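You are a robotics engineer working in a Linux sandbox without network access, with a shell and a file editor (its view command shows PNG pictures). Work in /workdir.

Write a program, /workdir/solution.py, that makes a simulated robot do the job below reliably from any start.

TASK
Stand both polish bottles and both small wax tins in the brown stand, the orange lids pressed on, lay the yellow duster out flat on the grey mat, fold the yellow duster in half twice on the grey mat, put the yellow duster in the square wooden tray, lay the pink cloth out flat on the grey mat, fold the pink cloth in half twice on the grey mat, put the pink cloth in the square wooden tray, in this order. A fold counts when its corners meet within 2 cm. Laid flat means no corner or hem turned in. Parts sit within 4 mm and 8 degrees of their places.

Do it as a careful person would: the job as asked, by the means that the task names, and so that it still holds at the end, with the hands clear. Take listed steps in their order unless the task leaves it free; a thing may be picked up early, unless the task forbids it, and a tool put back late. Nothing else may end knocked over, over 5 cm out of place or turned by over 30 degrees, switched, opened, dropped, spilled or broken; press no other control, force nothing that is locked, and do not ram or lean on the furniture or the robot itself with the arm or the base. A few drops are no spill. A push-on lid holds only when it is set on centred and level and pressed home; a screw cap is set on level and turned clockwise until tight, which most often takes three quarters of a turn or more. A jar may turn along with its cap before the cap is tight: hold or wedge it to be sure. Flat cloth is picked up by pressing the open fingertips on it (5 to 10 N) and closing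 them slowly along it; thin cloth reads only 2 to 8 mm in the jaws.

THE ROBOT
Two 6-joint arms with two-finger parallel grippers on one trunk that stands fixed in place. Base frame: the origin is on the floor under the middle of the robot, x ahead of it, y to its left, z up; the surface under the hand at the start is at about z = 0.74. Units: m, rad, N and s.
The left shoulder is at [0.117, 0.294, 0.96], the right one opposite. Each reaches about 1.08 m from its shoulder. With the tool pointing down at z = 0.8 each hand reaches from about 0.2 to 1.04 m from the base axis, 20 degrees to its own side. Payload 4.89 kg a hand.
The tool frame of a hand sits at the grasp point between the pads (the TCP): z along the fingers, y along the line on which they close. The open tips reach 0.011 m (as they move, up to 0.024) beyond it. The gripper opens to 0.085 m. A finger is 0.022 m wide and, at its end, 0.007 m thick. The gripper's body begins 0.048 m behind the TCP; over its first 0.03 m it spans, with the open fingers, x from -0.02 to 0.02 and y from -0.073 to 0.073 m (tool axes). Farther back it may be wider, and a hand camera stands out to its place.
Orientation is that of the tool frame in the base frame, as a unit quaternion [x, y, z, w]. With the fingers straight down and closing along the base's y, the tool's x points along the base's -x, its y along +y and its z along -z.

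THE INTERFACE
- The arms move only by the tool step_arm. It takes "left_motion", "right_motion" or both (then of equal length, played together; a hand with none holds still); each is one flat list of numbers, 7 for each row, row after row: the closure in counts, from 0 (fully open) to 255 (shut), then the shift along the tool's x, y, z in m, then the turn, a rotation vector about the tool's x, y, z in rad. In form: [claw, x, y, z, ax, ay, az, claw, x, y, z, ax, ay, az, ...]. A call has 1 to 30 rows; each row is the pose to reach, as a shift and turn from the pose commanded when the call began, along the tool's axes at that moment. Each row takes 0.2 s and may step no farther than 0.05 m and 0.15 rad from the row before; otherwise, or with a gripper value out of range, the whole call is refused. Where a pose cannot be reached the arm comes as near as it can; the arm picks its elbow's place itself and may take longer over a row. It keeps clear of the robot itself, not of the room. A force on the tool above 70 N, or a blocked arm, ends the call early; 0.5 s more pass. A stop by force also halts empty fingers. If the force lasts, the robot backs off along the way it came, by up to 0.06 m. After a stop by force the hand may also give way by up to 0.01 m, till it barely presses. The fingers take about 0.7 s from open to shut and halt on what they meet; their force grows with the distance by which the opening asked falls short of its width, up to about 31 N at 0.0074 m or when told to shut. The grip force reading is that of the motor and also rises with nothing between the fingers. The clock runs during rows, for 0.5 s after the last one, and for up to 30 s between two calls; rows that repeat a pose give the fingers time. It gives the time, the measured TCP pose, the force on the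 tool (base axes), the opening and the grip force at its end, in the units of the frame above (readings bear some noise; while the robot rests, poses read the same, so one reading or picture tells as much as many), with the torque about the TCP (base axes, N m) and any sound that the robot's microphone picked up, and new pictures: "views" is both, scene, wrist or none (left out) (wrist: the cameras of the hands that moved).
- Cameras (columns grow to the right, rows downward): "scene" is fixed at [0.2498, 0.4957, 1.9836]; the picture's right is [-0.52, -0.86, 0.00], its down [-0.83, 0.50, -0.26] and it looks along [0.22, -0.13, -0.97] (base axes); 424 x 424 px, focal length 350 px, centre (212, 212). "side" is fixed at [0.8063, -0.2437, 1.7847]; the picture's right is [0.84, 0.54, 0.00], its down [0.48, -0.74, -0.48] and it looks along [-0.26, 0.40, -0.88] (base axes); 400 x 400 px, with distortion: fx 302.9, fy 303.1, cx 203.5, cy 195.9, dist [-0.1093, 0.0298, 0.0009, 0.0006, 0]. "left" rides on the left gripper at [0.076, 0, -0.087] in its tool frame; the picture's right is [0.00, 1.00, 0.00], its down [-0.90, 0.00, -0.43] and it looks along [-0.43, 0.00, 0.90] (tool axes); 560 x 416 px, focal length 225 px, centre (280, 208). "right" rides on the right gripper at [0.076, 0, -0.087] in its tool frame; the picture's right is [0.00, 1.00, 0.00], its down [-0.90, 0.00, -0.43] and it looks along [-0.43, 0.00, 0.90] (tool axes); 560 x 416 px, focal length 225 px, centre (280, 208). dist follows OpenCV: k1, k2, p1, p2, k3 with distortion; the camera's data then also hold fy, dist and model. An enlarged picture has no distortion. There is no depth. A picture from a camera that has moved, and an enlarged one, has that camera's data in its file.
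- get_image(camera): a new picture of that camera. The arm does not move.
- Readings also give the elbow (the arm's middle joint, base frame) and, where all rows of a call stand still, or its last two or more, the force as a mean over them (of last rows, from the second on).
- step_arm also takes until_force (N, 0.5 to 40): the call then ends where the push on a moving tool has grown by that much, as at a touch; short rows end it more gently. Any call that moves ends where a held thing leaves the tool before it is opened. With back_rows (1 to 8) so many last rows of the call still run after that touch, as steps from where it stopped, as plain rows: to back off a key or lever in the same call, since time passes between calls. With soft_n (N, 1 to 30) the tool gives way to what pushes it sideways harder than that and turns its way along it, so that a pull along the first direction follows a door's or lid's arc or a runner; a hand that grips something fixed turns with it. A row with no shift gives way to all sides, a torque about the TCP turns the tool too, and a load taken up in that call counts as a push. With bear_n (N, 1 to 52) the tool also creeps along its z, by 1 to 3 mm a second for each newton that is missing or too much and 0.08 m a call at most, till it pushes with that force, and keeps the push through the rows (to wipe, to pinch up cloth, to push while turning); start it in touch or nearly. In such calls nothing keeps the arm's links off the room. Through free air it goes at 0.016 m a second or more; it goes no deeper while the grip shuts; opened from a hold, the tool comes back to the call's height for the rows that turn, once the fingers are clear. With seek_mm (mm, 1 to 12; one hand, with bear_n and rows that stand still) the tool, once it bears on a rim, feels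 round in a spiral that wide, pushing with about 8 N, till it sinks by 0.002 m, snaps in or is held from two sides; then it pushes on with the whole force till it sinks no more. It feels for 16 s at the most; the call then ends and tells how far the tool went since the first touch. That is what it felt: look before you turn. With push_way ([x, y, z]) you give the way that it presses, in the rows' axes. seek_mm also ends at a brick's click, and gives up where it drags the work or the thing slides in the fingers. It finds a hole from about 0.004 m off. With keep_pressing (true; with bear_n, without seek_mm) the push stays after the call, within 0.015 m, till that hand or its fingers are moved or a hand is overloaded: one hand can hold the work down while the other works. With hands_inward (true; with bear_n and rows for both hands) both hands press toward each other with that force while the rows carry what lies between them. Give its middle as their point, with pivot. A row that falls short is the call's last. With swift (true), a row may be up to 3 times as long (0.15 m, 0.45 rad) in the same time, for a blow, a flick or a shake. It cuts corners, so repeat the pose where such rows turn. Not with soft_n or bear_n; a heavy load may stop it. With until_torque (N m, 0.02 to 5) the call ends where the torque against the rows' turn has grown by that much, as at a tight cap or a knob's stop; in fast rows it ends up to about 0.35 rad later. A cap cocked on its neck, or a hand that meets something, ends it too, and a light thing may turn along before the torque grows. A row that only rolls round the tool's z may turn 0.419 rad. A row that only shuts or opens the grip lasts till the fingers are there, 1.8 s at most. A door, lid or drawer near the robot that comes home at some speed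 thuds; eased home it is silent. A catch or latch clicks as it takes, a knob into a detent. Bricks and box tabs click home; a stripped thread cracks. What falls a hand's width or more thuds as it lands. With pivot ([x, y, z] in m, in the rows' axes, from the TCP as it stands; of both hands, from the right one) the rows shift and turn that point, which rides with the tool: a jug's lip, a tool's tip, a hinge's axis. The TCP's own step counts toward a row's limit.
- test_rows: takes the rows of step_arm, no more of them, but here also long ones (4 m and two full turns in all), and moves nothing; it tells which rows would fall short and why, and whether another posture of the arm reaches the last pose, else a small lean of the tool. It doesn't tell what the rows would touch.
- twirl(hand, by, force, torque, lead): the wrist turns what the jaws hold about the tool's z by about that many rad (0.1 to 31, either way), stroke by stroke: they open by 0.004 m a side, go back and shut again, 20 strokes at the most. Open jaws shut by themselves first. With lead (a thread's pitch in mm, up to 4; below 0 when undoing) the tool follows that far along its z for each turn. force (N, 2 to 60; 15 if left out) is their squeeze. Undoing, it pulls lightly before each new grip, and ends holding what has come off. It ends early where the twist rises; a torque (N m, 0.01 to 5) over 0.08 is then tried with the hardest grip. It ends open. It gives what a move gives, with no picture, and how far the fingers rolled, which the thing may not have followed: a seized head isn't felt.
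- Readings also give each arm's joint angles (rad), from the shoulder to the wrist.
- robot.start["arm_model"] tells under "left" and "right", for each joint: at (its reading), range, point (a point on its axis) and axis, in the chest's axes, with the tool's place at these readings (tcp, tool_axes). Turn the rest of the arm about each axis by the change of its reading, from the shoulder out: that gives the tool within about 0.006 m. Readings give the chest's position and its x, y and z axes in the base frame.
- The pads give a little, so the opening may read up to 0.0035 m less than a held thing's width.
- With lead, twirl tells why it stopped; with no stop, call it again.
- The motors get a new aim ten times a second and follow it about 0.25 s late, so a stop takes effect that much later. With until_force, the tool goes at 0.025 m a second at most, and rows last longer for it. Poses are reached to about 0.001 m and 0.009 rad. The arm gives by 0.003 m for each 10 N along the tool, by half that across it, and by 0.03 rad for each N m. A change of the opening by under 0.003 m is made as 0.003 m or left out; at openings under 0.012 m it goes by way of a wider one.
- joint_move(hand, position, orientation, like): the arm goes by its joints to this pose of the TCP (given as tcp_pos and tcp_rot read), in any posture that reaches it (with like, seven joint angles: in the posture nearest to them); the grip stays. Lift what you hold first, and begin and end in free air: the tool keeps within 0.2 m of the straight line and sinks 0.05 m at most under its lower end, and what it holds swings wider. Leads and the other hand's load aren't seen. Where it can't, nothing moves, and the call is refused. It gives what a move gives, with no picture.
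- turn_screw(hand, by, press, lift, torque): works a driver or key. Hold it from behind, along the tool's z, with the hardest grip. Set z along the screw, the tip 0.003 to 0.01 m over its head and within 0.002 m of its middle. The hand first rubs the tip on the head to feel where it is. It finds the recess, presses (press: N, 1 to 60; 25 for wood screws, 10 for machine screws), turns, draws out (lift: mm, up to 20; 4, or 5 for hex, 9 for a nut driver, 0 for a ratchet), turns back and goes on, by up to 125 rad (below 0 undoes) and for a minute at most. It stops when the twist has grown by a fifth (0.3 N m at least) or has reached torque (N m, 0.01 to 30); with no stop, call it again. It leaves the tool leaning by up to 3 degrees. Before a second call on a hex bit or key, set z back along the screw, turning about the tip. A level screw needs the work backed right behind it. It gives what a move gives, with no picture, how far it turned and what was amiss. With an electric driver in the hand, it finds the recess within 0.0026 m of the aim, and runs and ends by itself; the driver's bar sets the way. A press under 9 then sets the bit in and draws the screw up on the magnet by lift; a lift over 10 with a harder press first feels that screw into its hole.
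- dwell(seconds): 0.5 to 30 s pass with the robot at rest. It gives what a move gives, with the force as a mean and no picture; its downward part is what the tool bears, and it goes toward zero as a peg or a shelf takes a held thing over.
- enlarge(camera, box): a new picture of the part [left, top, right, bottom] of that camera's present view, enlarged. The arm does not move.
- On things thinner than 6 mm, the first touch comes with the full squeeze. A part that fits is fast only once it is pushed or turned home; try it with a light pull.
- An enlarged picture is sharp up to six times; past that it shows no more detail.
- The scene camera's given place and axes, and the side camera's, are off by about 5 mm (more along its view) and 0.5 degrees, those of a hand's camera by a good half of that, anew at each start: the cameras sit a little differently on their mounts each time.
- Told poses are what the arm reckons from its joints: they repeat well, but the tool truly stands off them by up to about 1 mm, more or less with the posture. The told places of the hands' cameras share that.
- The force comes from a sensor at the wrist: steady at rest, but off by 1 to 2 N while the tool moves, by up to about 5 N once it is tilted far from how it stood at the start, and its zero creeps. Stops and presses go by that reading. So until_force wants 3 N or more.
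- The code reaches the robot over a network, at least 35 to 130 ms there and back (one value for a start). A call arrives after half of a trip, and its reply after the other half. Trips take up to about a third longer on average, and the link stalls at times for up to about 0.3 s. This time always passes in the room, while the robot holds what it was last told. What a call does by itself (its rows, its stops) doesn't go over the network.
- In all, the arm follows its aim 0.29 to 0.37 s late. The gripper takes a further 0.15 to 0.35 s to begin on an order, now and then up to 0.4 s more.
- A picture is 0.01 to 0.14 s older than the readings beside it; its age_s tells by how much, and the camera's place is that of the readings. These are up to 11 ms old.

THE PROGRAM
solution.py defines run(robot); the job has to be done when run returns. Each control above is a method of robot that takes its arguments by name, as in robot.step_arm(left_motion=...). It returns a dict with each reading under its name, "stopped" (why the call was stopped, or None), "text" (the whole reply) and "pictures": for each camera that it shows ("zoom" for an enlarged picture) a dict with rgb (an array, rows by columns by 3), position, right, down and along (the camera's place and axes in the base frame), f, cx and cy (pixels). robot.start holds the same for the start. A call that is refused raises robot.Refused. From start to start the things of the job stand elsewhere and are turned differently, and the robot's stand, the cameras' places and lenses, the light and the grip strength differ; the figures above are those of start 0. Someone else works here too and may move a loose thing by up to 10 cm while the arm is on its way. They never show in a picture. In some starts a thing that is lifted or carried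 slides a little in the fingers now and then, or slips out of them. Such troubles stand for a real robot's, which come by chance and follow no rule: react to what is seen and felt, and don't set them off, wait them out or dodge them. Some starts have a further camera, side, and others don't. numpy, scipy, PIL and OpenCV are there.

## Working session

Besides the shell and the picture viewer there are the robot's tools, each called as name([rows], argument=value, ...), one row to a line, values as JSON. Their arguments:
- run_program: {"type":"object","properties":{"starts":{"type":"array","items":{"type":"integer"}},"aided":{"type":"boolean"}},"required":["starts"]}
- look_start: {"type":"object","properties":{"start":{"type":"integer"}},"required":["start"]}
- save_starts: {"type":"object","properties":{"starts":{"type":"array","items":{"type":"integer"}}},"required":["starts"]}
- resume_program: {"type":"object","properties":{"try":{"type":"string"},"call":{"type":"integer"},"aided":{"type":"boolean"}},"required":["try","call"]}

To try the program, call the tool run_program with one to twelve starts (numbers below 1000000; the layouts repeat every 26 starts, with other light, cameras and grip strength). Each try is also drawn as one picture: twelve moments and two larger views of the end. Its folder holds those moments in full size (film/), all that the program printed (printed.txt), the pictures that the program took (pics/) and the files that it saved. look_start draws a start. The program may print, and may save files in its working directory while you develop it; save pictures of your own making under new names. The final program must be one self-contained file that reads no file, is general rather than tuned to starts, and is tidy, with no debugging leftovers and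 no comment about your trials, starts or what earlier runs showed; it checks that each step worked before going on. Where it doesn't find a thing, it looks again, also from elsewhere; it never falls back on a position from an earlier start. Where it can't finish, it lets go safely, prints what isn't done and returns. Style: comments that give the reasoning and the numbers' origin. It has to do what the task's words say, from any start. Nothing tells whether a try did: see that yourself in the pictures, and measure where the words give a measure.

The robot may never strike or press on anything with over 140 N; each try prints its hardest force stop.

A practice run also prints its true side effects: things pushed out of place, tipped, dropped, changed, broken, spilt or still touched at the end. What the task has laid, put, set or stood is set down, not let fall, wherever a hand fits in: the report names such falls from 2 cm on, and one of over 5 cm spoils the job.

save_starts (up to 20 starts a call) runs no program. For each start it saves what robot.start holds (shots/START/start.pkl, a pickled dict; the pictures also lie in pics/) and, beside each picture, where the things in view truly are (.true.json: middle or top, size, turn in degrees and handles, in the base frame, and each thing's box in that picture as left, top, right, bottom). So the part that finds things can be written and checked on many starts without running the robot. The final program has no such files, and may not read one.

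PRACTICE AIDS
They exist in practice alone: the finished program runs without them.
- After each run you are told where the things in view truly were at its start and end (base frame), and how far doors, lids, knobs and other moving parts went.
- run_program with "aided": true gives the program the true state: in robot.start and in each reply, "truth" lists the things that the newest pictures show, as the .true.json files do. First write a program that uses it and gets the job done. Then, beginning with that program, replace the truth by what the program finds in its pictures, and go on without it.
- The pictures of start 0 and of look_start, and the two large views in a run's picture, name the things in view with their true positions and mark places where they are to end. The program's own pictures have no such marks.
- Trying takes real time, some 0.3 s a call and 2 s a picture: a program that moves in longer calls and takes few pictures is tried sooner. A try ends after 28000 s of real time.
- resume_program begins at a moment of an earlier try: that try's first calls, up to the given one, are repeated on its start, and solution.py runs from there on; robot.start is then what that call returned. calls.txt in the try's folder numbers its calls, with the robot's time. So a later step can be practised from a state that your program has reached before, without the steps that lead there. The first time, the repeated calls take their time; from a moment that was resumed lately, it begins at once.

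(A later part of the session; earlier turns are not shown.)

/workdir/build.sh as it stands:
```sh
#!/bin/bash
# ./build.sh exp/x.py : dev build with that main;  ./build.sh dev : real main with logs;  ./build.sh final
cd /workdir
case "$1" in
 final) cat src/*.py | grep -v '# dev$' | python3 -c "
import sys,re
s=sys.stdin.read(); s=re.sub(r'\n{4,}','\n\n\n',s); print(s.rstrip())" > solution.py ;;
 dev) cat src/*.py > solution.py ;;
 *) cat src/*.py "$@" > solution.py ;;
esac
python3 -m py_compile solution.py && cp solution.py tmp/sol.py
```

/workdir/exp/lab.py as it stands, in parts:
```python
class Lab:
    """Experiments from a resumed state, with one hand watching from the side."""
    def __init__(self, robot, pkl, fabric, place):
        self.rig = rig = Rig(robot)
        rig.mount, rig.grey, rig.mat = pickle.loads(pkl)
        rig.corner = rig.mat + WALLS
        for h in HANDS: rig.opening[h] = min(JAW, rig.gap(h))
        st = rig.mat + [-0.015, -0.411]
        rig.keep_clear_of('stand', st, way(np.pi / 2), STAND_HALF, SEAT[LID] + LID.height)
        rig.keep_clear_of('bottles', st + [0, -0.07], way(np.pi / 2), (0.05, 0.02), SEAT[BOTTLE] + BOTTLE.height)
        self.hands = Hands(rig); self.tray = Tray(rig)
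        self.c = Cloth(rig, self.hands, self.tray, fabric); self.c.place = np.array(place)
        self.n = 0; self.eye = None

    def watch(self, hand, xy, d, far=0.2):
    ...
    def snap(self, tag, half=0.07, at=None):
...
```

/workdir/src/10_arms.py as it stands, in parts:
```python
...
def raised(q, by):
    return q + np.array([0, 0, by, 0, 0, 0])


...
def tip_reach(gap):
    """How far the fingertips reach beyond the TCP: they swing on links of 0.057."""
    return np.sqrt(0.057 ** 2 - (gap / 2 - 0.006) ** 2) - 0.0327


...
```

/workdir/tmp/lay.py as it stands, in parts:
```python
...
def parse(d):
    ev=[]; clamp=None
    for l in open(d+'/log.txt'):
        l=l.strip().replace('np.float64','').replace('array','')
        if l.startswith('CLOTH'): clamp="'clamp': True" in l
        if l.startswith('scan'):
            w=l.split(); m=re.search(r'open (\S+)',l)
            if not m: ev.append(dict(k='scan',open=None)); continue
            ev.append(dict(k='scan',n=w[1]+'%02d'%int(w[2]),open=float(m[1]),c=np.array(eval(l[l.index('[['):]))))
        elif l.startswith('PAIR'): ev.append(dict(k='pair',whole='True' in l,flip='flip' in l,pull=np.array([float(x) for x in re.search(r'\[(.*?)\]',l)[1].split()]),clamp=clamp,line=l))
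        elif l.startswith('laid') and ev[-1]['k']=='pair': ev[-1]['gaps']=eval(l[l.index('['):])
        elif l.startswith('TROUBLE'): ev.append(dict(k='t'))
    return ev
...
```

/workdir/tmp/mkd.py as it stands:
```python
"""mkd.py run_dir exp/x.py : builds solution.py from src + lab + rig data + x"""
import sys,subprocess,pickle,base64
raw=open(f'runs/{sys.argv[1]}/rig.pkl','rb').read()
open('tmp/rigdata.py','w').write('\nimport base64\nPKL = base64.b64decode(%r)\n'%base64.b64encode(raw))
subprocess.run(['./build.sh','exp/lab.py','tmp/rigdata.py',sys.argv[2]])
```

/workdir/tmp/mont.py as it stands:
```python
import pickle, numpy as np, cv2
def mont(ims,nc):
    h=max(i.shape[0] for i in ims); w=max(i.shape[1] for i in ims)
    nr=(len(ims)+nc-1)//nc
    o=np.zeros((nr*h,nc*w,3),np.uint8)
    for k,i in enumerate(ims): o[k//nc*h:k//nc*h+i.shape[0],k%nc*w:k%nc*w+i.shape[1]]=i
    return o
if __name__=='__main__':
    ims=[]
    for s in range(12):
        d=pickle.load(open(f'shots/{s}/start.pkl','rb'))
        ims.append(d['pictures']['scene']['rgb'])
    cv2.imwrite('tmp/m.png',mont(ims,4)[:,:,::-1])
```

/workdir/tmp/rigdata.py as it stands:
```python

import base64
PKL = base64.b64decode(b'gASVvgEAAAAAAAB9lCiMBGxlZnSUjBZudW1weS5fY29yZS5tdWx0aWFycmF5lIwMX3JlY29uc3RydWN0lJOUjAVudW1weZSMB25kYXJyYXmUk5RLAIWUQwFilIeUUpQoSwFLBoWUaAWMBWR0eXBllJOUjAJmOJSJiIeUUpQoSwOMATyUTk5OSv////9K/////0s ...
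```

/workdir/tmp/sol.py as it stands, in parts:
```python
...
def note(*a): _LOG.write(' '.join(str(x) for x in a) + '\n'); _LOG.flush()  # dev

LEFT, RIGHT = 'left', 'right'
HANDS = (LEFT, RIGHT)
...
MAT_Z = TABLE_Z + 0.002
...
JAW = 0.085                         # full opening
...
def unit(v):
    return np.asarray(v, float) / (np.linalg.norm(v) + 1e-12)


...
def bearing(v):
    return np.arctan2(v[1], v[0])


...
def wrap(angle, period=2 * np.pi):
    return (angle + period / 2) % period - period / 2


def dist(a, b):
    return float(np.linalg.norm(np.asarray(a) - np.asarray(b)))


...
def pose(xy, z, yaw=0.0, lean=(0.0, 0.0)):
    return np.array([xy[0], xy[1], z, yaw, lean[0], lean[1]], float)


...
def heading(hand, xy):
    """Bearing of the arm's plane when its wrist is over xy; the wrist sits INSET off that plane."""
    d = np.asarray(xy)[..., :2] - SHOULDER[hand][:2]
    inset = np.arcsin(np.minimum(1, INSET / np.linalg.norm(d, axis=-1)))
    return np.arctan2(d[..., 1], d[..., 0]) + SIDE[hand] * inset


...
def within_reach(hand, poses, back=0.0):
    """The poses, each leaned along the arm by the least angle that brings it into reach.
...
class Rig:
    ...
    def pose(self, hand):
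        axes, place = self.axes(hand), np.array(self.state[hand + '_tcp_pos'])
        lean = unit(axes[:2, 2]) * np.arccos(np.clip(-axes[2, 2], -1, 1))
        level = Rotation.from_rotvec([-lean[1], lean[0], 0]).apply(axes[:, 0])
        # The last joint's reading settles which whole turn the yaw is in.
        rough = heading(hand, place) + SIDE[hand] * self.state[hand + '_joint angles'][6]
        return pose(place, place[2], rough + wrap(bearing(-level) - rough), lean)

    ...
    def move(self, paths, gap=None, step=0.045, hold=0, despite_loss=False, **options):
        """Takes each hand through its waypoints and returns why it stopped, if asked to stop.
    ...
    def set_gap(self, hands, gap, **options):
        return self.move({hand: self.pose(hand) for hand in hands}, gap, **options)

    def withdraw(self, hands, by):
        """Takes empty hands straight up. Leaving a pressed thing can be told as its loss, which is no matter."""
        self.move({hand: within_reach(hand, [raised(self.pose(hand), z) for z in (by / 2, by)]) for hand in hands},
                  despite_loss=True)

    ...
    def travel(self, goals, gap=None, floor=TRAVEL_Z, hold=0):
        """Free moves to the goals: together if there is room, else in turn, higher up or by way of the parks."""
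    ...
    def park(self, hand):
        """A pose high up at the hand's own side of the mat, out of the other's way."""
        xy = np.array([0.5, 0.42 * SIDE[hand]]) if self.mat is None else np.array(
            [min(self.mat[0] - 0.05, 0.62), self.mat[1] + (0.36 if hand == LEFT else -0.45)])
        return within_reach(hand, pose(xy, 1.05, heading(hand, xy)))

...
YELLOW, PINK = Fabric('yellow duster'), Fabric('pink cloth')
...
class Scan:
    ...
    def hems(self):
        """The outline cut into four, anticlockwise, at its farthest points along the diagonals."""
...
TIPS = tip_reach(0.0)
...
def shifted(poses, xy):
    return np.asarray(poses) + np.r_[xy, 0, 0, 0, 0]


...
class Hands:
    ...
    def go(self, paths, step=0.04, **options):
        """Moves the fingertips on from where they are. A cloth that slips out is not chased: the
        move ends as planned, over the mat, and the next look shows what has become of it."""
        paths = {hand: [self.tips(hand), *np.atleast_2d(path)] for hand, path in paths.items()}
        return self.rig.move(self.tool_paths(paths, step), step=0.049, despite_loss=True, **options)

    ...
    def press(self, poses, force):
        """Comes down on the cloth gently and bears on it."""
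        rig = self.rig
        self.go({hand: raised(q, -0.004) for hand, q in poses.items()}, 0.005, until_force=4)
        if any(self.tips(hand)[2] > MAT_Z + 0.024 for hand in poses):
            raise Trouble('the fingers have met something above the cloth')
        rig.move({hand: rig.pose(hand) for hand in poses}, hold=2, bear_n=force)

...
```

View /workdir/tmp/m.png

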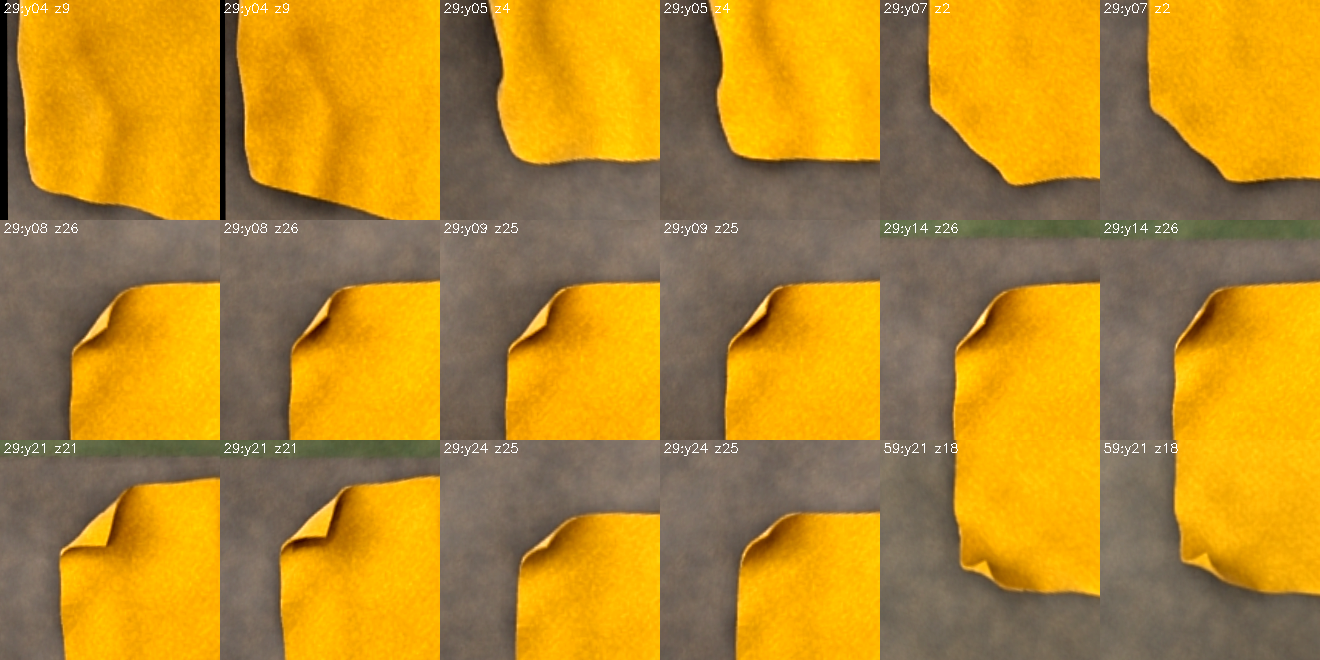

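```bash
cd /workdir; grep -n "^scan y [789] " runs/024_start29/log.txt | cut -c1-260; awk '$2>575 && $2<615' runs/024_start29/calls.txt | head -40; cat exp/d4.py | head -30; cat src/30_rig.py | sed -n 1,175p
```

```text
160:scan y 7 531.5 1004 area 0.0908 open 0.97 e1 291 e2 427 [0.75, 0.47, 0.0, 0.0, 1.0] [[0.783, 0.476, 0.743], [0.529, 0.437, 0.744], [0.497, 0.159, 0.743], [0.788, 0.167, 0.753]]
168:scan y 8 578.4 1130 area 0.0907 open 0.98 e1 293 e2 419 [0.18, 0.67, 0.6, 0.0, 0.02] [[0.682, 0.202, 0.756], [0.422, 0.231, 0.768], [0.407, 0.518, 0.752], [0.7, 0.509, 0.743]]
174:scan y 9 619.9 1206 area 0.0911 open 0.99 e1 294 e2 419 [0.79, 0.62, 0.47, 0.01, 0.07] [[0.661, 0.182, 0.756], [0.401, 0.21, 0.767], [0.383, 0.496, 0.753], [0.677, 0.49, 0.743]]
311 576.4 s step_arm
312 576.5 s enlarge
313 578.4 s step_arm
314 578.5 s enlarge
315 582.4 s step_arm
316 583.6 s step_arm
317 589.6 s step_arm
318 590.8 s step_arm
319 592.2 s step_arm
320 593.5 s step_arm
321 597.5 s step_arm
322 598.6 s step_arm
323 603.4 s step_arm
324 604.5 s step_arm
325 605.9 s step_arm
326 607.3 s step_arm
327 610.3 s step_arm
328 613.6 s step_arm
329 613.7 s enlarge


def run(robot):
    L = Lab(robot, PKL, YELLOW, (0.68, 0.15)); rig, hands, c = L.rig, L.hands, L.c
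    V.update(clamp=False)
    scan = c.scan()
    k = int(np.argmin([h.inward[1] for h in scan.hems])); free, closed = scan.hems[k], scan.hems[(k + 2) % 4]
    note('width', [round(h.length, 3) for h in scan.hems])
    plan = L.halve(scan, [free.at(free.length / 2) + 0.012 * free.inward, closed.at(closed.length / 2) + 0.016 * closed.inward], unit(free.along - closed.along), free.length / 2, 0.0, only=way(np.pi))
    def pinch(plan):
        hands.hover(plan, 0.036)
        q = plan.starts[LEFT]
        hands.go({LEFT: shifted(raised(q, 0.025), 0.008 * free.inward)})
        hands.press({LEFT: shifted(q, 0.008 * free.inward)}, 4); L.eyes('on top', [LEFT])
        rig.move({LEFT: shifted(rig.pose(LEFT), 0.02 * free.inward)}, step=0.005, despite_loss=True, bear_n=4); L.eyes('slid', [LEFT])
        hands.go({LEFT: [raised(hands.tips(LEFT), 0.015), raised(q, 0.02)], RIGHT: [raised(plan.starts[RIGHT], 0.04)] * 2}); L.eyes('back', [LEFT])
        L.shut(plan)
    L.do(plan, True, pinch)
    scan = c.scan()
    note('width', [round(h.length, 3) for h in scan.hems])
    k = int(np.argmin([h.inward @ plan.pull for h in scan.hems])); ridge = scan.hems[k]
    grip = Grip(ridge.at(ridge.length / 2) + 0.013 * ridge.inward, ridge.inward, 0.042)
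    L.carry(scan, grip, 0.13, way(np.pi), np.array([0.64, 0.1]))
    scan = c.scan()
    note('width', [round(h.length, 3) for h in scan.hems])

# ---------------------------------------------------------------------------------------------
# The robot: moves, looks and what it has learnt about its cameras and the bench
# ---------------------------------------------------------------------------------------------
TRAVEL_Z = 0.93     # the fingertips clear the bottles in the stand (0.84) by 6 cm


class Rig:
    def __init__(self, robot):
        self.robot = robot
        self.state = robot.start
        self.opening = {hand: JAW for hand in HANDS}
        self.mount = {hand: np.zeros(6) for hand in HANDS}
        self.grey = {}      # the mat's colour as each hand's camera sees it
        self.pressed = False
        self.snaps = 0
        self.mat = None
        self.corner = np.array([np.inf, np.inf])    # where the two walls meet
        self.boxes = {}     # things to keep clear of, each as its lowest and its highest corner

    # ----- readings

    def axes(self, hand):
        return Rotation.from_quat(self.state[hand + '_tcp_rot']).as_matrix()

    def pose(self, hand):
        axes, place = self.axes(hand), np.array(self.state[hand + '_tcp_pos'])
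        lean = unit(axes[:2, 2]) * np.arccos(np.clip(-axes[2, 2], -1, 1))
        level = Rotation.from_rotvec([-lean[1], lean[0], 0]).apply(axes[:, 0])
        # The last joint's reading settles which whole turn the yaw is in.
        rough = heading(hand, place) + SIDE[hand] * self.state[hand + '_joint angles'][6]
        return pose(place, place[2], rough + wrap(bearing(-level) - rough), lean)

    def gap(self, hand):
        return self.state[hand + '_finger_gap']

    def force(self, hand):
        return np.array(self.state.get(hand + '_mean force', self.state[hand + '_wrist_force']))

    def on_bench(self, xy):
        return bool(np.all((BENCH[0] < xy - self.mat) & (xy - self.mat < BENCH[1])))

    # ----- moving

    def clearance(self, paths, resting=None):
        """The least room to walls, bench and other arm along dense paths; below 0 if out of reach.
        A hand with no path stays where it is, or at its resting pose if one is given."""
        poses = {**(resting or {hand: self.pose(hand) for hand in HANDS}), **paths}
        arms = {hand: Posture(hand, poses[hand]) for hand in HANDS}
        if not all(arms[hand].in_reach().all() for hand in paths):
            return -1.0
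        return min([arms[LEFT].gap_to(arms[RIGHT]).min()]
                   + [arms[hand].room(self.corner, self.boxes.values()).min() for hand in paths])

    def move(self, paths, gap=None, step=0.045, hold=0, despite_loss=False, **options):
        """Takes each hand through its waypoints and returns why it stopped, if asked to stop.

        A waypoint is a pose, or a pose with the opening as a seventh number. gap is an opening to
        go to on the way to the first waypoint, hold a number of rows to stand still at the end.
        With despite_loss the move goes on to its end even if a held thing leaves the fingers.
        """
        full = {}
        for hand, path in paths.items():
            full[hand] = [np.r_[self.pose(hand), self.opening[hand]]]
            for q in np.atleast_2d(path) if np.ndim(path[0]) == 0 else path:
                opening = q[6] if len(q) > 6 else full[hand][-1][6] if gap is None else gap
                full[hand].append(np.r_[q[:6], opening])
            full[hand] += full[hand][-1:] * hold
        rows = blend(full, step)
        while len(next(iter(rows.values()))):
            ends = {hand: rows[hand][:30][-1] for hand in rows}
            shift = max(dist(self.pose(hand)[:3], ends[hand][:3]) for hand in rows)
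            motions = {hand + '_motion': self._rows(hand, rows[hand][:30]) for hand in rows}
            try:
                self.state = self.robot.step_arm(**motions, **options)
            except self.robot.Refused as refusal:
                raise Trouble(str(refusal)) from refusal
            ex = [l for l in self.state['text'].split('\n') if not l.startswith(('time', 'left_', 'right_', 'chest', 'left joints', 'right joints', 'pictures')) and 'changed by as much' not in l]  # dev
            if ex: note('  !!', self.state['time'], ex)  # dev
            self.opening.update({hand: ends[hand][6] for hand in rows})
            self.snaps += any('snap' in line for line in self.state['text'].split('\n') if 'heard' in line)
            stopped = self.state['stopped']
            if stopped and 'as much as was asked' in stopped:
                return stopped
            lost = stopped and despite_loss and re.search(r'row (\d+).*left the tool', stopped)
            if stopped and not lost:
                raise Trouble(stopped)
            # A press leaves the hand's aim up to 2 cm under its place, so the next lift ends low.
            limit = 0.03 if self.pressed else 0.012
            self.pressed = 'bear_n' in options or (self.pressed and shift < 0.01)
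            if not (self.pressed or lost) and any(dist(self.pose(hand)[:3], ends[hand][:3]) > limit for hand in rows):
                raise Trouble('a hand fell short of its pose')
            done = int(lost[1]) - 1 if lost else 30
            rows = blend({hand: [np.r_[self.pose(hand), self.opening[hand]], *rows[hand][done:]] for hand in rows}, 0.049)
        return None

    def _rows(self, hand, poses):
        """Poses as step_arm rows: shifts and turns from the present pose, in the tool's axes."""
        axes = self.axes(hand)
        shift = (poses[:, :3] - self.state[hand + '_tcp_pos']) @ axes
        turn = Rotation.from_matrix(axes.T @ frames(poses)).as_rotvec()
        closure = np.clip(255 * (1 - poses[:, 6] / JAW), 0, 255)
        return np.column_stack([closure, shift, turn]).ravel().tolist()

    def set_gap(self, hands, gap, **options):
        return self.move({hand: self.pose(hand) for hand in hands}, gap, **options)

    def withdraw(self, hands, by):
        """Takes empty hands straight up. Leaving a pressed thing can be told as its loss, which is no matter."""
        self.move({hand: within_reach(hand, [raised(self.pose(hand), z) for z in (by / 2, by)]) for hand in hands},
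                  despite_loss=True)

    def keep_clear_of(self, name, middle, along, half, top):
        """Notes a box on the bench, with 15 mm to spare for the open fingers."""
        extent = np.abs(along) * half[0] + np.abs(across(along)) * half[1] + 0.015
        self.boxes[name] = (np.r_[middle - extent, 0], np.r_[middle + extent, top + 0.015])

    @staticmethod
    def route(starts, goals, floor):
        """Dense paths to the goals that rise to floor first and come down from it last."""
        paths = {}
        for hand, goal in goals.items():
            here = starts[hand]
            far = dist(here[:2], goal[:2]) > 0.02 or abs(here[3] - goal[3]) > 0.2
            low = floor if far else 0
            paths[hand] = [here, at_height(here, max(here[2], low)), at_height(goal, max(goal[2], low)), goal]
        dense = blend(paths)
        moving = np.any([np.abs(np.diff(np.vstack([paths[hand][0], dense[hand]]), axis=0)).max(axis=1) > 1e-6
                         for hand in goals], axis=0)
        moving[-1] = True
        return {hand: within_reach(hand, dense[hand][moving]) for hand in goals}

    def travel(self, goals, gap=None, floor=TRAVEL_Z, hold=0):
        """Free moves to the goals: together if there is room, else in turn, higher up or by way of the parks."""
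        def orders(aims):
            singly = [{hand: aims[hand]} for hand in aims]
            return [[aims], singly, singly[::-1]][:2 * len(aims) - 1]

        best = (-0.015, None)       # the balls stand out from the true arm by more than that
        detours = [[]] + orders({hand: self.park(hand) for hand in HANDS})
        for detour, height, order in itertools.product(detours, (floor, 1.02), orders(goals)):
            here, legs, room = {hand: self.pose(hand) for hand in HANDS}, [], np.inf
            for aims in detour + order:
                legs.append(self.route(here, aims, height))
                room = min(room, self.clearance(legs[-1], here))
                here.update({hand: path[-1] for hand, path in legs[-1].items()})
            best = max(best, (room, legs), key=lambda option: option[0])
            if room > 0.005:
                break
        if best[1] is None:
            raise Trouble('there is no clear way for the hands')
        if best[0] < 0.005 or len(best[1]) > 1: note('  travel', round(best[0], 3), len(best[1]))  # dev
        for paths in best[1]:
            self.move(paths, gap, 0.049, hold)

    def park(self, hand):
        """A pose high up at the hand's own side of the mat, out of the other's way."""
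        xy = np.array([0.5, 0.42 * SIDE[hand]]) if self.mat is None else np.array(
            [min(self.mat[0] - 0.05, 0.62), self.mat[1] + (0.36 if hand == LEFT else -0.45)])
        return within_reach(hand, pose(xy, 1.05, heading(hand, xy)))

    # ----- looking

    def look(self, hand, box=None):
        """A picture from a hand's camera, enlarged to the pixel box if one is given."""
        if box is None:
            reply = self.robot.get_image(camera=hand)
        else:
            reply = self.robot.enlarge(camera=hand, box=[int(round(n)) for n in box])
        self.truth = reply.get('truth')  # dev
        return View(reply['pictures'][hand if box is None else 'zoom'], self.mount[hand])

    def look_at(self, hand, centre, half, z=MAT_Z):
        """An enlarged picture of the square round centre, from where the hand stands."""
        axes = self.axes(hand)
```

```bash
cd /workdir; cat > exp/e1.py <<'EOF'


def run(robot):
    L = Lab(robot, PKL, YELLOW, (0.55, 0.365)); rig, hands, c = L.rig, L.hands, L.c
    scan = c.scan()
    def corner(scan, near):
        k = int(np.argmin([dist(h.ends[0], near) for h in scan.hems]))
        return scan.hems[k].ends[0], unit(scan.hems[k].along - scan.hems[k - 1].along)
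    def yaw_for(hand, xy, inward):
        n = heading(hand, xy); return n + wrap(bearing(inward) - np.pi / 2 - n, np.pi)
    tip, inward = corner(scan, (0.41, 0.22))
    note('tip', tip, inward)
    L.watch(RIGHT, tip, unit(np.array([1.0, 1.0])) if inward @ [1, 1] < 0.5 else unit(np.array([-0.3, 1.0])))
    L.snap('start')
    yaw = yaw_for(LEFT, tip, inward)
    def at(run, z): return pose(tip + run * inward, MAT_Z + z, yaw)
    rig.travel({LEFT: within_reach(LEFT, at(0.07, 0.06), TIPS)}, 0.0, floor=0.86)
    hands.go({LEFT: [at(0.07, 0.004), at(0.012, 0.004)]}, 0.006); L.snap('swept')
    hands.press({LEFT: at(0.012, 0)}, 6); L.snap('pressed')
    for _ in range(6):
        rig.move({LEFT: rig.pose(LEFT)}, hold=25, bear_n=6)
    L.snap('held 30')
    hands.go({LEFT: [at(0.012, 0.02), at(0.07, 0.07)]}); L.snap('after')
    rig.state = robot.dwell(seconds=10); L.snap('10 s later')
    # reverse tuck
    gap = 0.036
    rig.set_gap([LEFT], gap)
    end = 0.010 + gap / 2
    hands.go({LEFT: [at(end + 0.045, 0.02), at(end + 0.045, 0.004), at(end, 0.004)]}, 0.006); L.snap('swept')
    hands.press({LEFT: at(end, 0)}, 6); L.snap('pressed')
    rig.move({LEFT: [np.r_[rig.pose(LEFT), s * gap] for s in (0.75, 0.5)]}, bear_n=6); L.snap('half')
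    rig.move({LEFT: [np.r_[rig.pose(LEFT), s * gap] for s in (0.25, 0)]}, bear_n=6); L.snap('shut')
    hands.go({LEFT: [at(end, 0.008), at(end - 0.012, 0.012)]}, 0.005); L.snap('raised')
    rig.set_gap([LEFT], gap, despite_loss=True); L.snap('opened')
    hands.go({LEFT: [at(end - 0.012, 0.04), at(0.07, 0.07)]}); L.snap('gone')
    rig.set_gap([LEFT], 0.0)
    hands.go({LEFT: [at(0.07, 0.004), at(0.012, 0.004)]}, 0.006); L.snap('swept')
    hands.press({LEFT: at(0.012, 0)}, 6)
    hands.go({LEFT: [at(0.012, 0.02), at(0.07, 0.07)]}); L.snap('after')
    rig.travel({h: rig.park(h) for h in HANDS}, JAW)
    c.scan()
EOF
python3 tmp/mkd.py 024_start29 exp/e1.py
```

```text
(no output)
```

resume_program(try="024_start29", call=313, aided=true)

```text
start 29: the program crashed; ended at 587 s after 9 calls; force stops 0; side effects: none; picture: runs/025_start29/film.png
truly, at the start (base frame, m): small wax tin middle [0.399, -0.076, 0.758], turned 14.0 degrees; polish bottle middle [0.44, -0.148, 0.783], turned -51.0 degrees; small wax tin middle [0.496, -0.044, 0.758], turned -74.0 degrees; polish bottle middle [0.378, 0.015, 0.783], turned -159.0 degrees; orange tin lid middle [0.344, -0.177, 0.747], turned -64.0 degrees; orange tin lid middle [0.494, 0.054, 0.747], turned -16.0 degrees; yellow duster middle [0.465, 0.808, 0.759], its own corners [[0.449, 0.692, 0.742], [0.496, 0.772, 0.741], [0.451, 0.917, 0.759], [0.423, 0.727, 0.76]], 19% lying open; grey mat top [0.605, 0.355, 0.742], turned -90.0 degrees; cloth tray top [0.776, -0.075, 0.747], turned -86.0 degrees; pink cloth middle [0.734, 0.73, 0.763], its own corners [[0.707, 0.823, 0.741], [0.712, 0.777, 0.741], [0.723, 0.674, 0.783], [0.68, 0.757, 0.741]], 24% lying open; brown polish stand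 middle [0.59, -0.056, 0.755], turned -90.0 degrees
truly, at the end (base frame, m): small wax tin middle [0.592, 0.035, 0.772], turned 11.0 degrees; polish bottle middle [0.59, -0.156, 0.797], turned -49.0 degrees; small wax tin middle [0.592, -0.034, 0.772], turned -29.0 degrees; polish bottle middle [0.591, -0.097, 0.797], turned -160.0 degrees; orange tin lid middle [0.592, 0.035, 0.786], turned -62.0 degrees; orange tin lid middle [0.592, -0.034, 0.786], turned -24.0 degrees; yellow duster middle [0.549, 0.361, 0.744], its own corners [[0.682, 0.202, 0.756], [0.422, 0.231, 0.768], [0.407, 0.518, 0.752], [0.7, 0.509, 0.743]], 98% lying open; grey mat top [0.605, 0.355, 0.742], turned -90.0 degrees; cloth tray top [0.776, -0.075, 0.747], turned -86.0 degrees; pink cloth middle [0.734, 0.73, 0.763], its own corners [[0.707, 0.823, 0.741], [0.712, 0.777, 0.741], [0.723, 0.674, 0.783], [0.68, 0.757, 0.741]], 24% lying open; brown polish stand middle [0.591, -0.056, 0.755], turned -90.0 degrees; square wooden tray middle [0.776, -0.075, 0.757], turned -86.0 degrees; orange t-shirt middle [0.555, -0.394, 0.752], its own corners (two of the hem, then the upper outer ends) [[0.361, -0.391, 0.745], [0.357, -0.404, 0.765], [0.509, -0.476, 0.759], [0.504, -0.314, 0.759]], the middle of its top edge [0.665, -0.408, 0.759], 37% lying open
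Traceback (most recent call last):
  File "solution.py", line 2112, in run
    scan = c.scan()
  File "solution.py", line 1630, in scan
    floor = TRAY_FLOOR if self.tray.holds(self.place) else MAT_Z
                          ~~~~~~~~~~~~~~~^^^^^^^^^^^^
  File "solution.py", line 1473, in holds
    local = (np.asarray(points) - self.middle) @ np.array([self.along, across(self.along)]).T
                                                                       ~~~~~~^^^^^^^^^^^^
  File "solution.py", line 61, in across
    return np.array([-v[1], v[0]])
                      ~^^^
TypeError: 'NoneType' object is not subscriptable
```

```bash
cd /workdir; sed -i 's/self.hands = Hands(rig); self.tray = Tray(rig)/self.hands = Hands(rig); self.tray = Tray(rig); self.tray.along = way(np.pi \/ 2)/' exp/lab.py; python3 tmp/mkd.py 024_start29 exp/e1.py
```

```text
(no output)
```

resume_program(try="024_start29", call=313, aided=true)

```text
start 29: the program ran to its end; ended at 698 s after 60 calls; force stops 0; side effects: none; picture: runs/026_start29/film.png
truly, at the start (base frame, m): small wax tin middle [0.399, -0.076, 0.758], turned 14.0 degrees; polish bottle middle [0.44, -0.148, 0.783], turned -51.0 degrees; small wax tin middle [0.496, -0.044, 0.758], turned -74.0 degrees; polish bottle middle [0.378, 0.015, 0.783], turned -159.0 degrees; orange tin lid middle [0.344, -0.177, 0.747], turned -64.0 degrees; orange tin lid middle [0.494, 0.054, 0.747], turned -16.0 degrees; yellow duster middle [0.465, 0.808, 0.759], its own corners [[0.449, 0.692, 0.742], [0.496, 0.772, 0.741], [0.451, 0.917, 0.759], [0.423, 0.727, 0.76]], 19% lying open; grey mat top [0.605, 0.355, 0.742], turned -90.0 degrees; cloth tray top [0.776, -0.075, 0.747], turned -86.0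 degrees; pink cloth middle [0.734, 0.73, 0.763], its own corners [[0.707, 0.823, 0.741], [0.712, 0.777, 0.741], [0.723, 0.674, 0.783], [0.68, 0.757, 0.741]], 24% lying open; brown polish stand middle [0.59, -0.056, 0.755], turned -90.0 degrees
truly, at the end (base frame, m): small wax tin middle [0.592, 0.035, 0.772], turned 11.0 degrees; polish bottle middle [0.59, -0.156, 0.797], turned -49.0 degrees; small wax tin middle [0.592, -0.034, 0.772], turned -29.0 degrees; polish bottle middle [0.591, -0.097, 0.797], turned -160.0 degrees; orange tin lid middle [0.592, 0.035, 0.786], turned -62.0 degrees; orange tin lid middle [0.592, -0.034, 0.786], turned -24.0 degrees; yellow duster middle [0.509, 0.323, 0.744], its own corners [[0.643, 0.166, 0.756], [0.384, 0.193, 0.768], [0.366, 0.478, 0.753], [0.66, 0.474, 0.743]], 99% lying open; grey mat top [0.605, 0.355, 0.742], turned -90.0 degrees; cloth tray top [0.776, -0.075, 0.747], turned -86.0 degrees; pink cloth middle [0.734, 0.73, 0.763], its own corners [[0.707, 0.823, 0.741], [0.712, 0.777, 0.741], [0.723, 0.674, 0.783], [0.68, 0.757, 0.741]], 24% lying open; brown polish stand middle [0.591, -0.056, 0.755], turned -90.0 degrees; square wooden tray middle [0.776, -0.075, 0.757], turned -86.0 degrees; orange t-shirt middle [0.555, -0.394, 0.752], its own corners (two of the hem, then the upper outer ends) [[0.361, -0.391, 0.745], [0.357, -0.404, 0.765], [0.509, -0.476, 0.759], [0.504, -0.314, 0.759]], the middle of its top edge [0.665, -0.408, 0.759], 37% lying open
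```

```bash
cd /workdir; cat runs/026_start29/log.txt | cut -c1-250 | sed 's/np.float64//g;s/array//g'; cat tmp/sn.py; python3 tmp/sn.py 026 5 310
```

```text
scan y 1 586.5 16 area 0.0908 open 0.98 e1 293 e2 419 [0.54, 0.54, 0.42, 0.0, 0.01] [[0.682, 0.202, 0.756], [0.422, 0.231, 0.768], [0.407, 0.518, 0.752], [0.7, 0.509, 0.743]]
tip [0.3993 0.2093] [0.7267 0.687 ]
snap start 591.7 (0.0853, ([0.6153, 0.3651, 1.1312]), ([-0.5, -0.3, -0.2])) [[0, 0, 14], [-260, 29, 26], [-275, 316, 10], [18, 307, 1]]
snap swept 599.2 (0.0, ([0.4086, 0.2179, 0.7462]), ([-0.4, -0.2, -0.5])) [[0, 0, 14], [-262, 27, 26], [-277, 315, 11], [17, 309, 1]]
snap pressed 601.9 (0.0, ([0.4085, 0.2177, 0.743 ]), ([-1.45, -0.29,  5.29])) [[0, 0, 14], [-259, 27, 26], [-278, 314, 11], [16, 308, 1]]
snap held 30 637.9 (0.0, ([0.4081, 0.2174, 0.7435]), ([-1.24,  0.08,  6.1 ])) [[0, 0, 14], [-258, 27, 26], [-277, 314, 11], [17, 308, 1]]
snap after 639.5 (0.0, ([0.4504, 0.2569, 0.8102]), ([-0.1, -1. ,  0.1])) [[0, 0, 14], [-258, 28, 25], [-277, 314, 11], [17, 308, 1]]
snap 10 s later 650.2 (0.0, ([0.4504, 0.2568, 0.8102]), ([-0.15, -0.89, -0.07])) [[0, 0, 14], [-258, 28, 25], [-277, 314, 11], [17, 308, 1]]
snap swept 656.7 (0.036, ([0.42  , 0.2289, 0.7467]), ([ 0.2,  0.2, -0.2])) [[0, 0, 14], [-261, 26, 26], [-277, 314, 11], [17, 308, 1]]
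snap pressed 659.4 (0.036, ([0.4201, 0.2287, 0.742 ]), ([-0.4 , -0.75,  5.53])) [[0, 0, 14], [-260, 25, 27], [-277, 314, 11], [17, 308, 1]]
snap half 661.3 (0.0163, ([0.4193, 0.2288, 0.7436]), ([-0.73, -1.08,  7.9 ])) [[0, 0, 14], [-248, 38, 27], [-276, 315, 11], [18, 308, 1]]
snap shut 668.0 (0.002, ([0.4194, 0.2288, 0.7433]), ([-0.97,  0.17,  5.19])) [[0, 0, 14], [-240, 45, 26], [-275, 315, 11], [19, 308, 1]]
snap raised 669.9 (0.002, ([0.4111, 0.2205, 0.7524]), ([ 0.1, -0.2,  0.1])) [[0, 0, 14], [-262, 31, 19], [-278, 313, 11], [16, 308, 1]]
snap opened 671.5 (0.036, ([0.4112, 0.2204, 0.7525]), ([-0.03, -0.25,  0.05])) [[0, 0, 14], [-257, 32, 26], [-278, 313, 11], [16, 308, 1]]
snap gone 673.0 (0.036, ([0.4501, 0.2575, 0.8122]), ([-0.8,  0. , -0.3])) [[0, 0, 14], [-256, 32, 26], [-278, 313, 11], [16, 308, 1]]
snap swept 679.9 (0.0, ([0.4074, 0.2171, 0.7457]), ([0.3, 0.1, 0. ])) [[0, 0, 14], [-262, 24, 26], [-277, 312, 11], [17, 308, 1]]
snap after 683.9 (0.0, ([0.4492, 0.2579, 0.8102]), ([-0.7, -0.7,  0.2])) [[0, 0, 14], [-259, 26, 26], [-277, 312, 11], [17, 308, 1]]
scan y 2 698.0 325 area 0.0910 open 0.99 e1 294 e2 417 [0.48, 0.8, 0.3, 0.01, 0.02] [[0.643, 0.166, 0.756], [0.384, 0.193, 0.768], [0.366, 0.478, 0.753], [0.66, 0.474, 0.743]]
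"""sn.py run ncols width : snaps and scans of a lab run -> tmp/m.png"""
import sys,glob,cv2,numpy as np
sys.path.insert(0,'tmp')
from mont import mont
nc,w=int(sys.argv[2]),int(sys.argv[3]); ims=[]; h=int(w*0.74)
for r in sys.argv[1].split(','):
    d=glob.glob(f'runs/{r}*')[0]
    ims+=[cv2.resize(cv2.imread(f),(w,h),interpolation=cv2.INTER_AREA) for f in sorted(glob.glob(d+'/snap_*.png'))]
    for f in sorted(glob.glob(d+'/scan_*.png'))[int(sys.argv[4]) if len(sys.argv)>4 else 1:]:
        im=cv2.imread(f); n=im.shape[1]; c=130
        im=np.hstack([im[c:n-c,c:n-c],im[n+c:2*n-c,c:n-c]]); im=cv2.resize(im,(w,w//2)); ims.append(np.vstack([im,np.zeros((h-w//2,w,3),'u1')]))
cv2.imwrite('tmp/m.png',mont(ims,nc))
```

View /workdir/tmp/m.png

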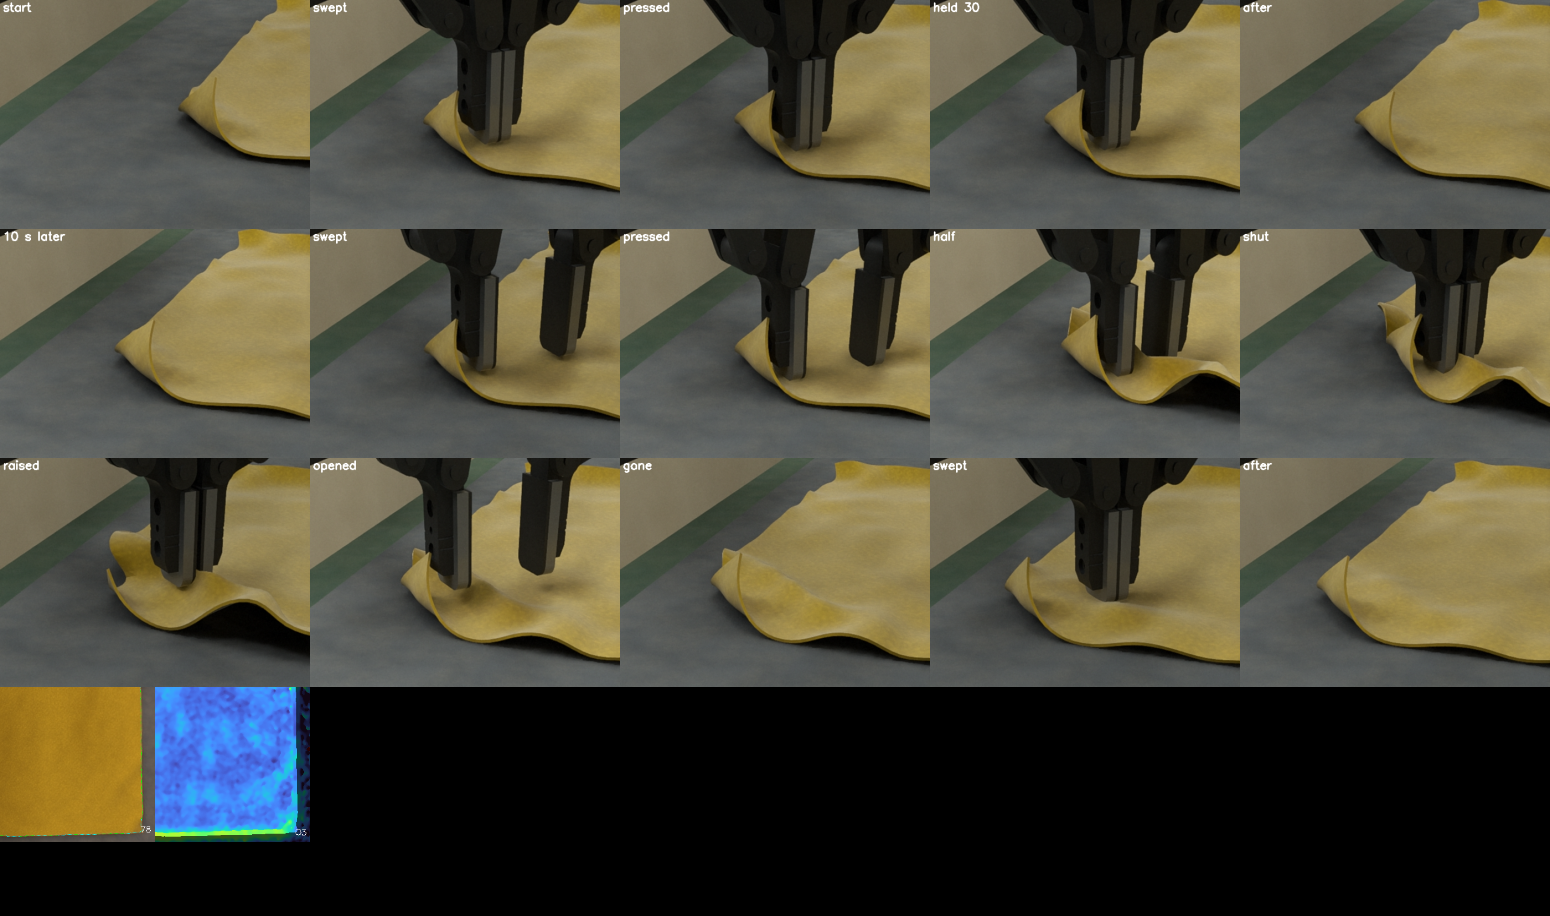

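```bash
cd /workdir
cat src/10_arms.py | sed -n 1,75p; cat > exp/e2.py <<'EOF'


def run(robot):
    L = Lab(robot, PKL, YELLOW, (0.55, 0.365)); rig, hands, c = L.rig, L.hands, L.c
    scan = c.scan()
    def corner(scan, near):
        k = int(np.argmin([dist(h.ends[0], near) for h in scan.hems]))
        return scan.hems[k].ends[0], unit(scan.hems[k].along - scan.hems[k - 1].along)
    def yaw_for(hand, xy, inward):
        n = heading(hand, xy); return n + wrap(bearing(inward) - np.pi / 2 - n, np.pi)
    def iron(tip, inward, pin, wide, level, hold, tilt=0.06):
        yaw = yaw_for(LEFT, tip, inward)
        def at(gap, z=0, t=tilt): return pose(tip + (pin - gap / 2) * inward, MAT_Z + z, yaw, t * inward)
        g0 = 0.013
        rig.travel({LEFT: within_reach(LEFT, at(g0, 0.06), TIPS)}, g0, floor=0.86)
        hands.go({LEFT: at(g0, 0.025)})
        hands.press({LEFT: at(g0)}, 6); L.snap('pressed')
        base = rig.pose(LEFT)
        def row(g): return np.r_[raised(shifted(base, -(g - g0) / 2 * inward), tip_reach(g) - tip_reach(g0) + np.sin(tilt) * (g - g0) / 2), g]
        rig.move({LEFT: [row(g) for g in np.arange(g0 + 0.004, wide + 0.001, 0.004)]}, bear_n=6, despite_loss=True); L.snap('open')
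        if level:
            q = rig.pose(LEFT); q2 = q.copy(); q2[4:] = -0.02 * inward; q2[:2] += TIPS * (tilt + 0.02) * inward; q2[2] -= 0.0015
            rig.move({LEFT: q2}, hold=3, bear_n=8, despite_loss=True)
            for _ in range(hold): rig.move({LEFT: rig.pose(LEFT)}, hold=25, bear_n=8)
            L.snap('level')
        rig.withdraw([LEFT], 0.07); L.snap('after')
    tip, inward = corner(scan, (0.41, 0.22))
    L.watch(RIGHT, tip, unit(np.array([-0.3, 1.0])))
    L.snap('start')
    iron(tip, inward, 0.06, 0.069, False, 0)
    iron(tip, inward, 0.06, 0.049, True, 0)
    iron(tip, inward, 0.06, 0.049, True, 5)
    rig.state = robot.dwell(seconds=10); L.snap('10 s later')
    tip, inward = corner(scan, (0.69, 0.2))
    L.watch(RIGHT, tip, unit(np.array([0.3, 1.0])))
    L.snap('start')
    iron(tip, inward, 0.06, 0.049, True, 0)
    rig.travel({h: rig.park(h) for h in HANDS}, JAW)
    c.scan()
EOF
python3 tmp/mkd.py 024_start29 exp/e2.py
```

```text
# ---------------------------------------------------------------------------------------------
# Arm geometry
#
# A pose is six numbers: x, y, z, yaw, lean_x, lean_y. The tool points down, is turned by yaw and
# then leaned so that the fingers point along the lean vector by its length in rad. At yaw 0 the
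# jaws close along y and the camera is on the robot's side. Straight blends of such poses never
# wind the wrist past its stop, as blends of quaternions might.
# ---------------------------------------------------------------------------------------------
DOWN = np.diag([-1.0, 1.0, -1.0])
# Link lengths, read off robot.start["arm_model"].
SHOULDER = {hand: np.array([0.06, 0.42 * SIDE[hand], 0.96]) for hand in HANDS}
UPPER_ARM, FOREARM, INSET, WRIST, TOOL = 0.425, 0.392, 0.134, 0.0997, 0.2422
SPAN = (0.23, 0.803)    # shoulder to wrist: clear of the shoulder, and 2 % short of a straight arm
ROLL_LIMIT = 2.95       # the last joint stops at 3.05
# Balls (x, y, z, radius; tool axes) that cover fingers, knuckles, body, camera, cable box, wrist.
TOOL_BALLS = np.array([[0, 0, -0.01, 0.022], [0, 0.025, -0.055, 0.03], [0, -0.025, -0.055, 0.03],
                       [0, 0, -0.10, 0.043], [0.085, 0, -0.11, 0.035], [-0.05, 0, -0.11, 0.033],
                       [0, 0, -0.15, 0.045], [0, 0, -0.20, 0.045], [0, 0, -0.242, 0.05],
                       [0, 0, -0.275, 0.045]])


def pose(xy, z, yaw=0.0, lean=(0.0, 0.0)):
    return np.array([xy[0], xy[1], z, yaw, lean[0], lean[1]], float)


def raised(q, by):
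    return q + np.array([0, 0, by, 0, 0, 0])


def at_height(q, z):
    return raised(q, z - q[2])


def frames(poses):
    """The tool's axes (as columns) for each pose."""
    q = np.atleast_2d(poses)
    zero = np.zeros(len(q))
    lean = Rotation.from_rotvec(np.column_stack([q[:, 5], -q[:, 4], zero]))
    return (lean * Rotation.from_rotvec(np.column_stack([zero, zero, q[:, 3]]))).as_matrix() @ DOWN


def heading(hand, xy):
    """Bearing of the arm's plane when its wrist is over xy; the wrist sits INSET off that plane."""
    d = np.asarray(xy)[..., :2] - SHOULDER[hand][:2]
    inset = np.arcsin(np.minimum(1, INSET / np.linalg.norm(d, axis=-1)))
    return np.arctan2(d[..., 1], d[..., 0]) + SIDE[hand] * inset


class Posture:
    """Elbow-up inverse kinematics for a list of poses, with the arm as a chain of balls."""
    RADII = np.r_[TOOL_BALLS[:, 3], [0.047] * 11, [0.068] * 3, [0.062] * 5]

    def __init__(self, hand, poses):
        self.shoulder = SHOULDER[hand]
        self.q = q = np.atleast_2d(poses)
        self.axes = axes = frames(q)
        self.wrist = q[:, :3] - TOOL * axes[:, :, 2]
        psi = heading(hand, self.wrist)
        self.ahead = np.column_stack([np.cos(psi), np.sin(psi), 0 * psi])
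        normal = np.column_stack([-np.sin(psi), np.cos(psi), 0 * psi])
        self.outward = SIDE[hand] * normal
        link = np.cross(axes[:, :, 2], normal)
        self.link = link / np.linalg.norm(link, axis=1, keepdims=True)
        self.reach = self.wrist - WRIST * self.link + INSET * self.outward - self.shoulder
        self.span = np.linalg.norm(self.reach, axis=1)
        self.rough_roll = psi - q[:, 3]

    @cached_property
    def roll(self):
        x, z = self.axes[:, :, 0], self.axes[:, :, 2]
        roll = np.arctan2(np.sum(np.cross(x, self.link) * z, axis=1), -np.sum(self.link * x, axis=1))
        return self.rough_roll + wrap(roll - self.rough_roll)

    @cached_property
```

resume_program(try="024_start29", call=313, aided=true)

```text
start 29: the program ran to its end; ended at 709 s after 80 calls; force stops 0; side effects: none; picture: runs/027_start29/film.png
truly, at the start (base frame, m): small wax tin middle [0.399, -0.076, 0.758], turned 14.0 degrees; polish bottle middle [0.44, -0.148, 0.783], turned -51.0 degrees; small wax tin middle [0.496, -0.044, 0.758], turned -74.0 degrees; polish bottle middle [0.378, 0.015, 0.783], turned -159.0 degrees; orange tin lid middle [0.344, -0.177, 0.747], turned -64.0 degrees; orange tin lid middle [0.494, 0.054, 0.747], turned -16.0 degrees; yellow duster middle [0.465, 0.808, 0.759], its own corners [[0.449, 0.692, 0.742], [0.496, 0.772, 0.741], [0.451, 0.917, 0.759], [0.423, 0.727, 0.76]], 19% lying open; grey mat top [0.605, 0.355, 0.742], turned -90.0 degrees; cloth tray top [0.776, -0.075, 0.747], turned -86.0 degrees; pink cloth middle [0.734, 0.73, 0.763], its own corners [[0.707, 0.823, 0.741], [0.712, 0.777, 0.741], [0.723, 0.674, 0.783], [0.68, 0.757, 0.741]], 24% lying open; brown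 polish stand middle [0.59, -0.056, 0.755], turned -90.0 degrees
truly, at the end (base frame, m): small wax tin middle [0.592, 0.035, 0.772], turned 11.0 degrees; polish bottle middle [0.59, -0.156, 0.797], turned -49.0 degrees; small wax tin middle [0.592, -0.034, 0.772], turned -29.0 degrees; polish bottle middle [0.591, -0.097, 0.797], turned -160.0 degrees; orange tin lid middle [0.592, 0.035, 0.786], turned -62.0 degrees; orange tin lid middle [0.592, -0.034, 0.786], turned -24.0 degrees; yellow duster middle [0.476, 0.29, 0.744], its own corners [[0.606, 0.132, 0.756], [0.349, 0.162, 0.768], [0.335, 0.446, 0.753], [0.628, 0.439, 0.743]], 98% lying open; grey mat top [0.605, 0.355, 0.742], turned -90.0 degrees; cloth tray top [0.776, -0.075, 0.747], turned -86.0 degrees; pink cloth middle [0.734, 0.73, 0.763], its own corners [[0.707, 0.823, 0.741], [0.712, 0.777, 0.741], [0.723, 0.674, 0.783], [0.68, 0.757, 0.741]], 24% lying open; brown polish stand middle [0.591, -0.056, 0.755], turned -90.0 degrees; square wooden tray middle [0.776, -0.075, 0.757], turned -86.0 degrees; orange t-shirt middle [0.555, -0.394, 0.752], its own corners (two of the hem, then the upper outer ends) [[0.361, -0.391, 0.745], [0.357, -0.404, 0.765], [0.509, -0.476, 0.759], [0.504, -0.314, 0.759]], the middle of its top edge [0.665, -0.408, 0.759], 37% lying open
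```

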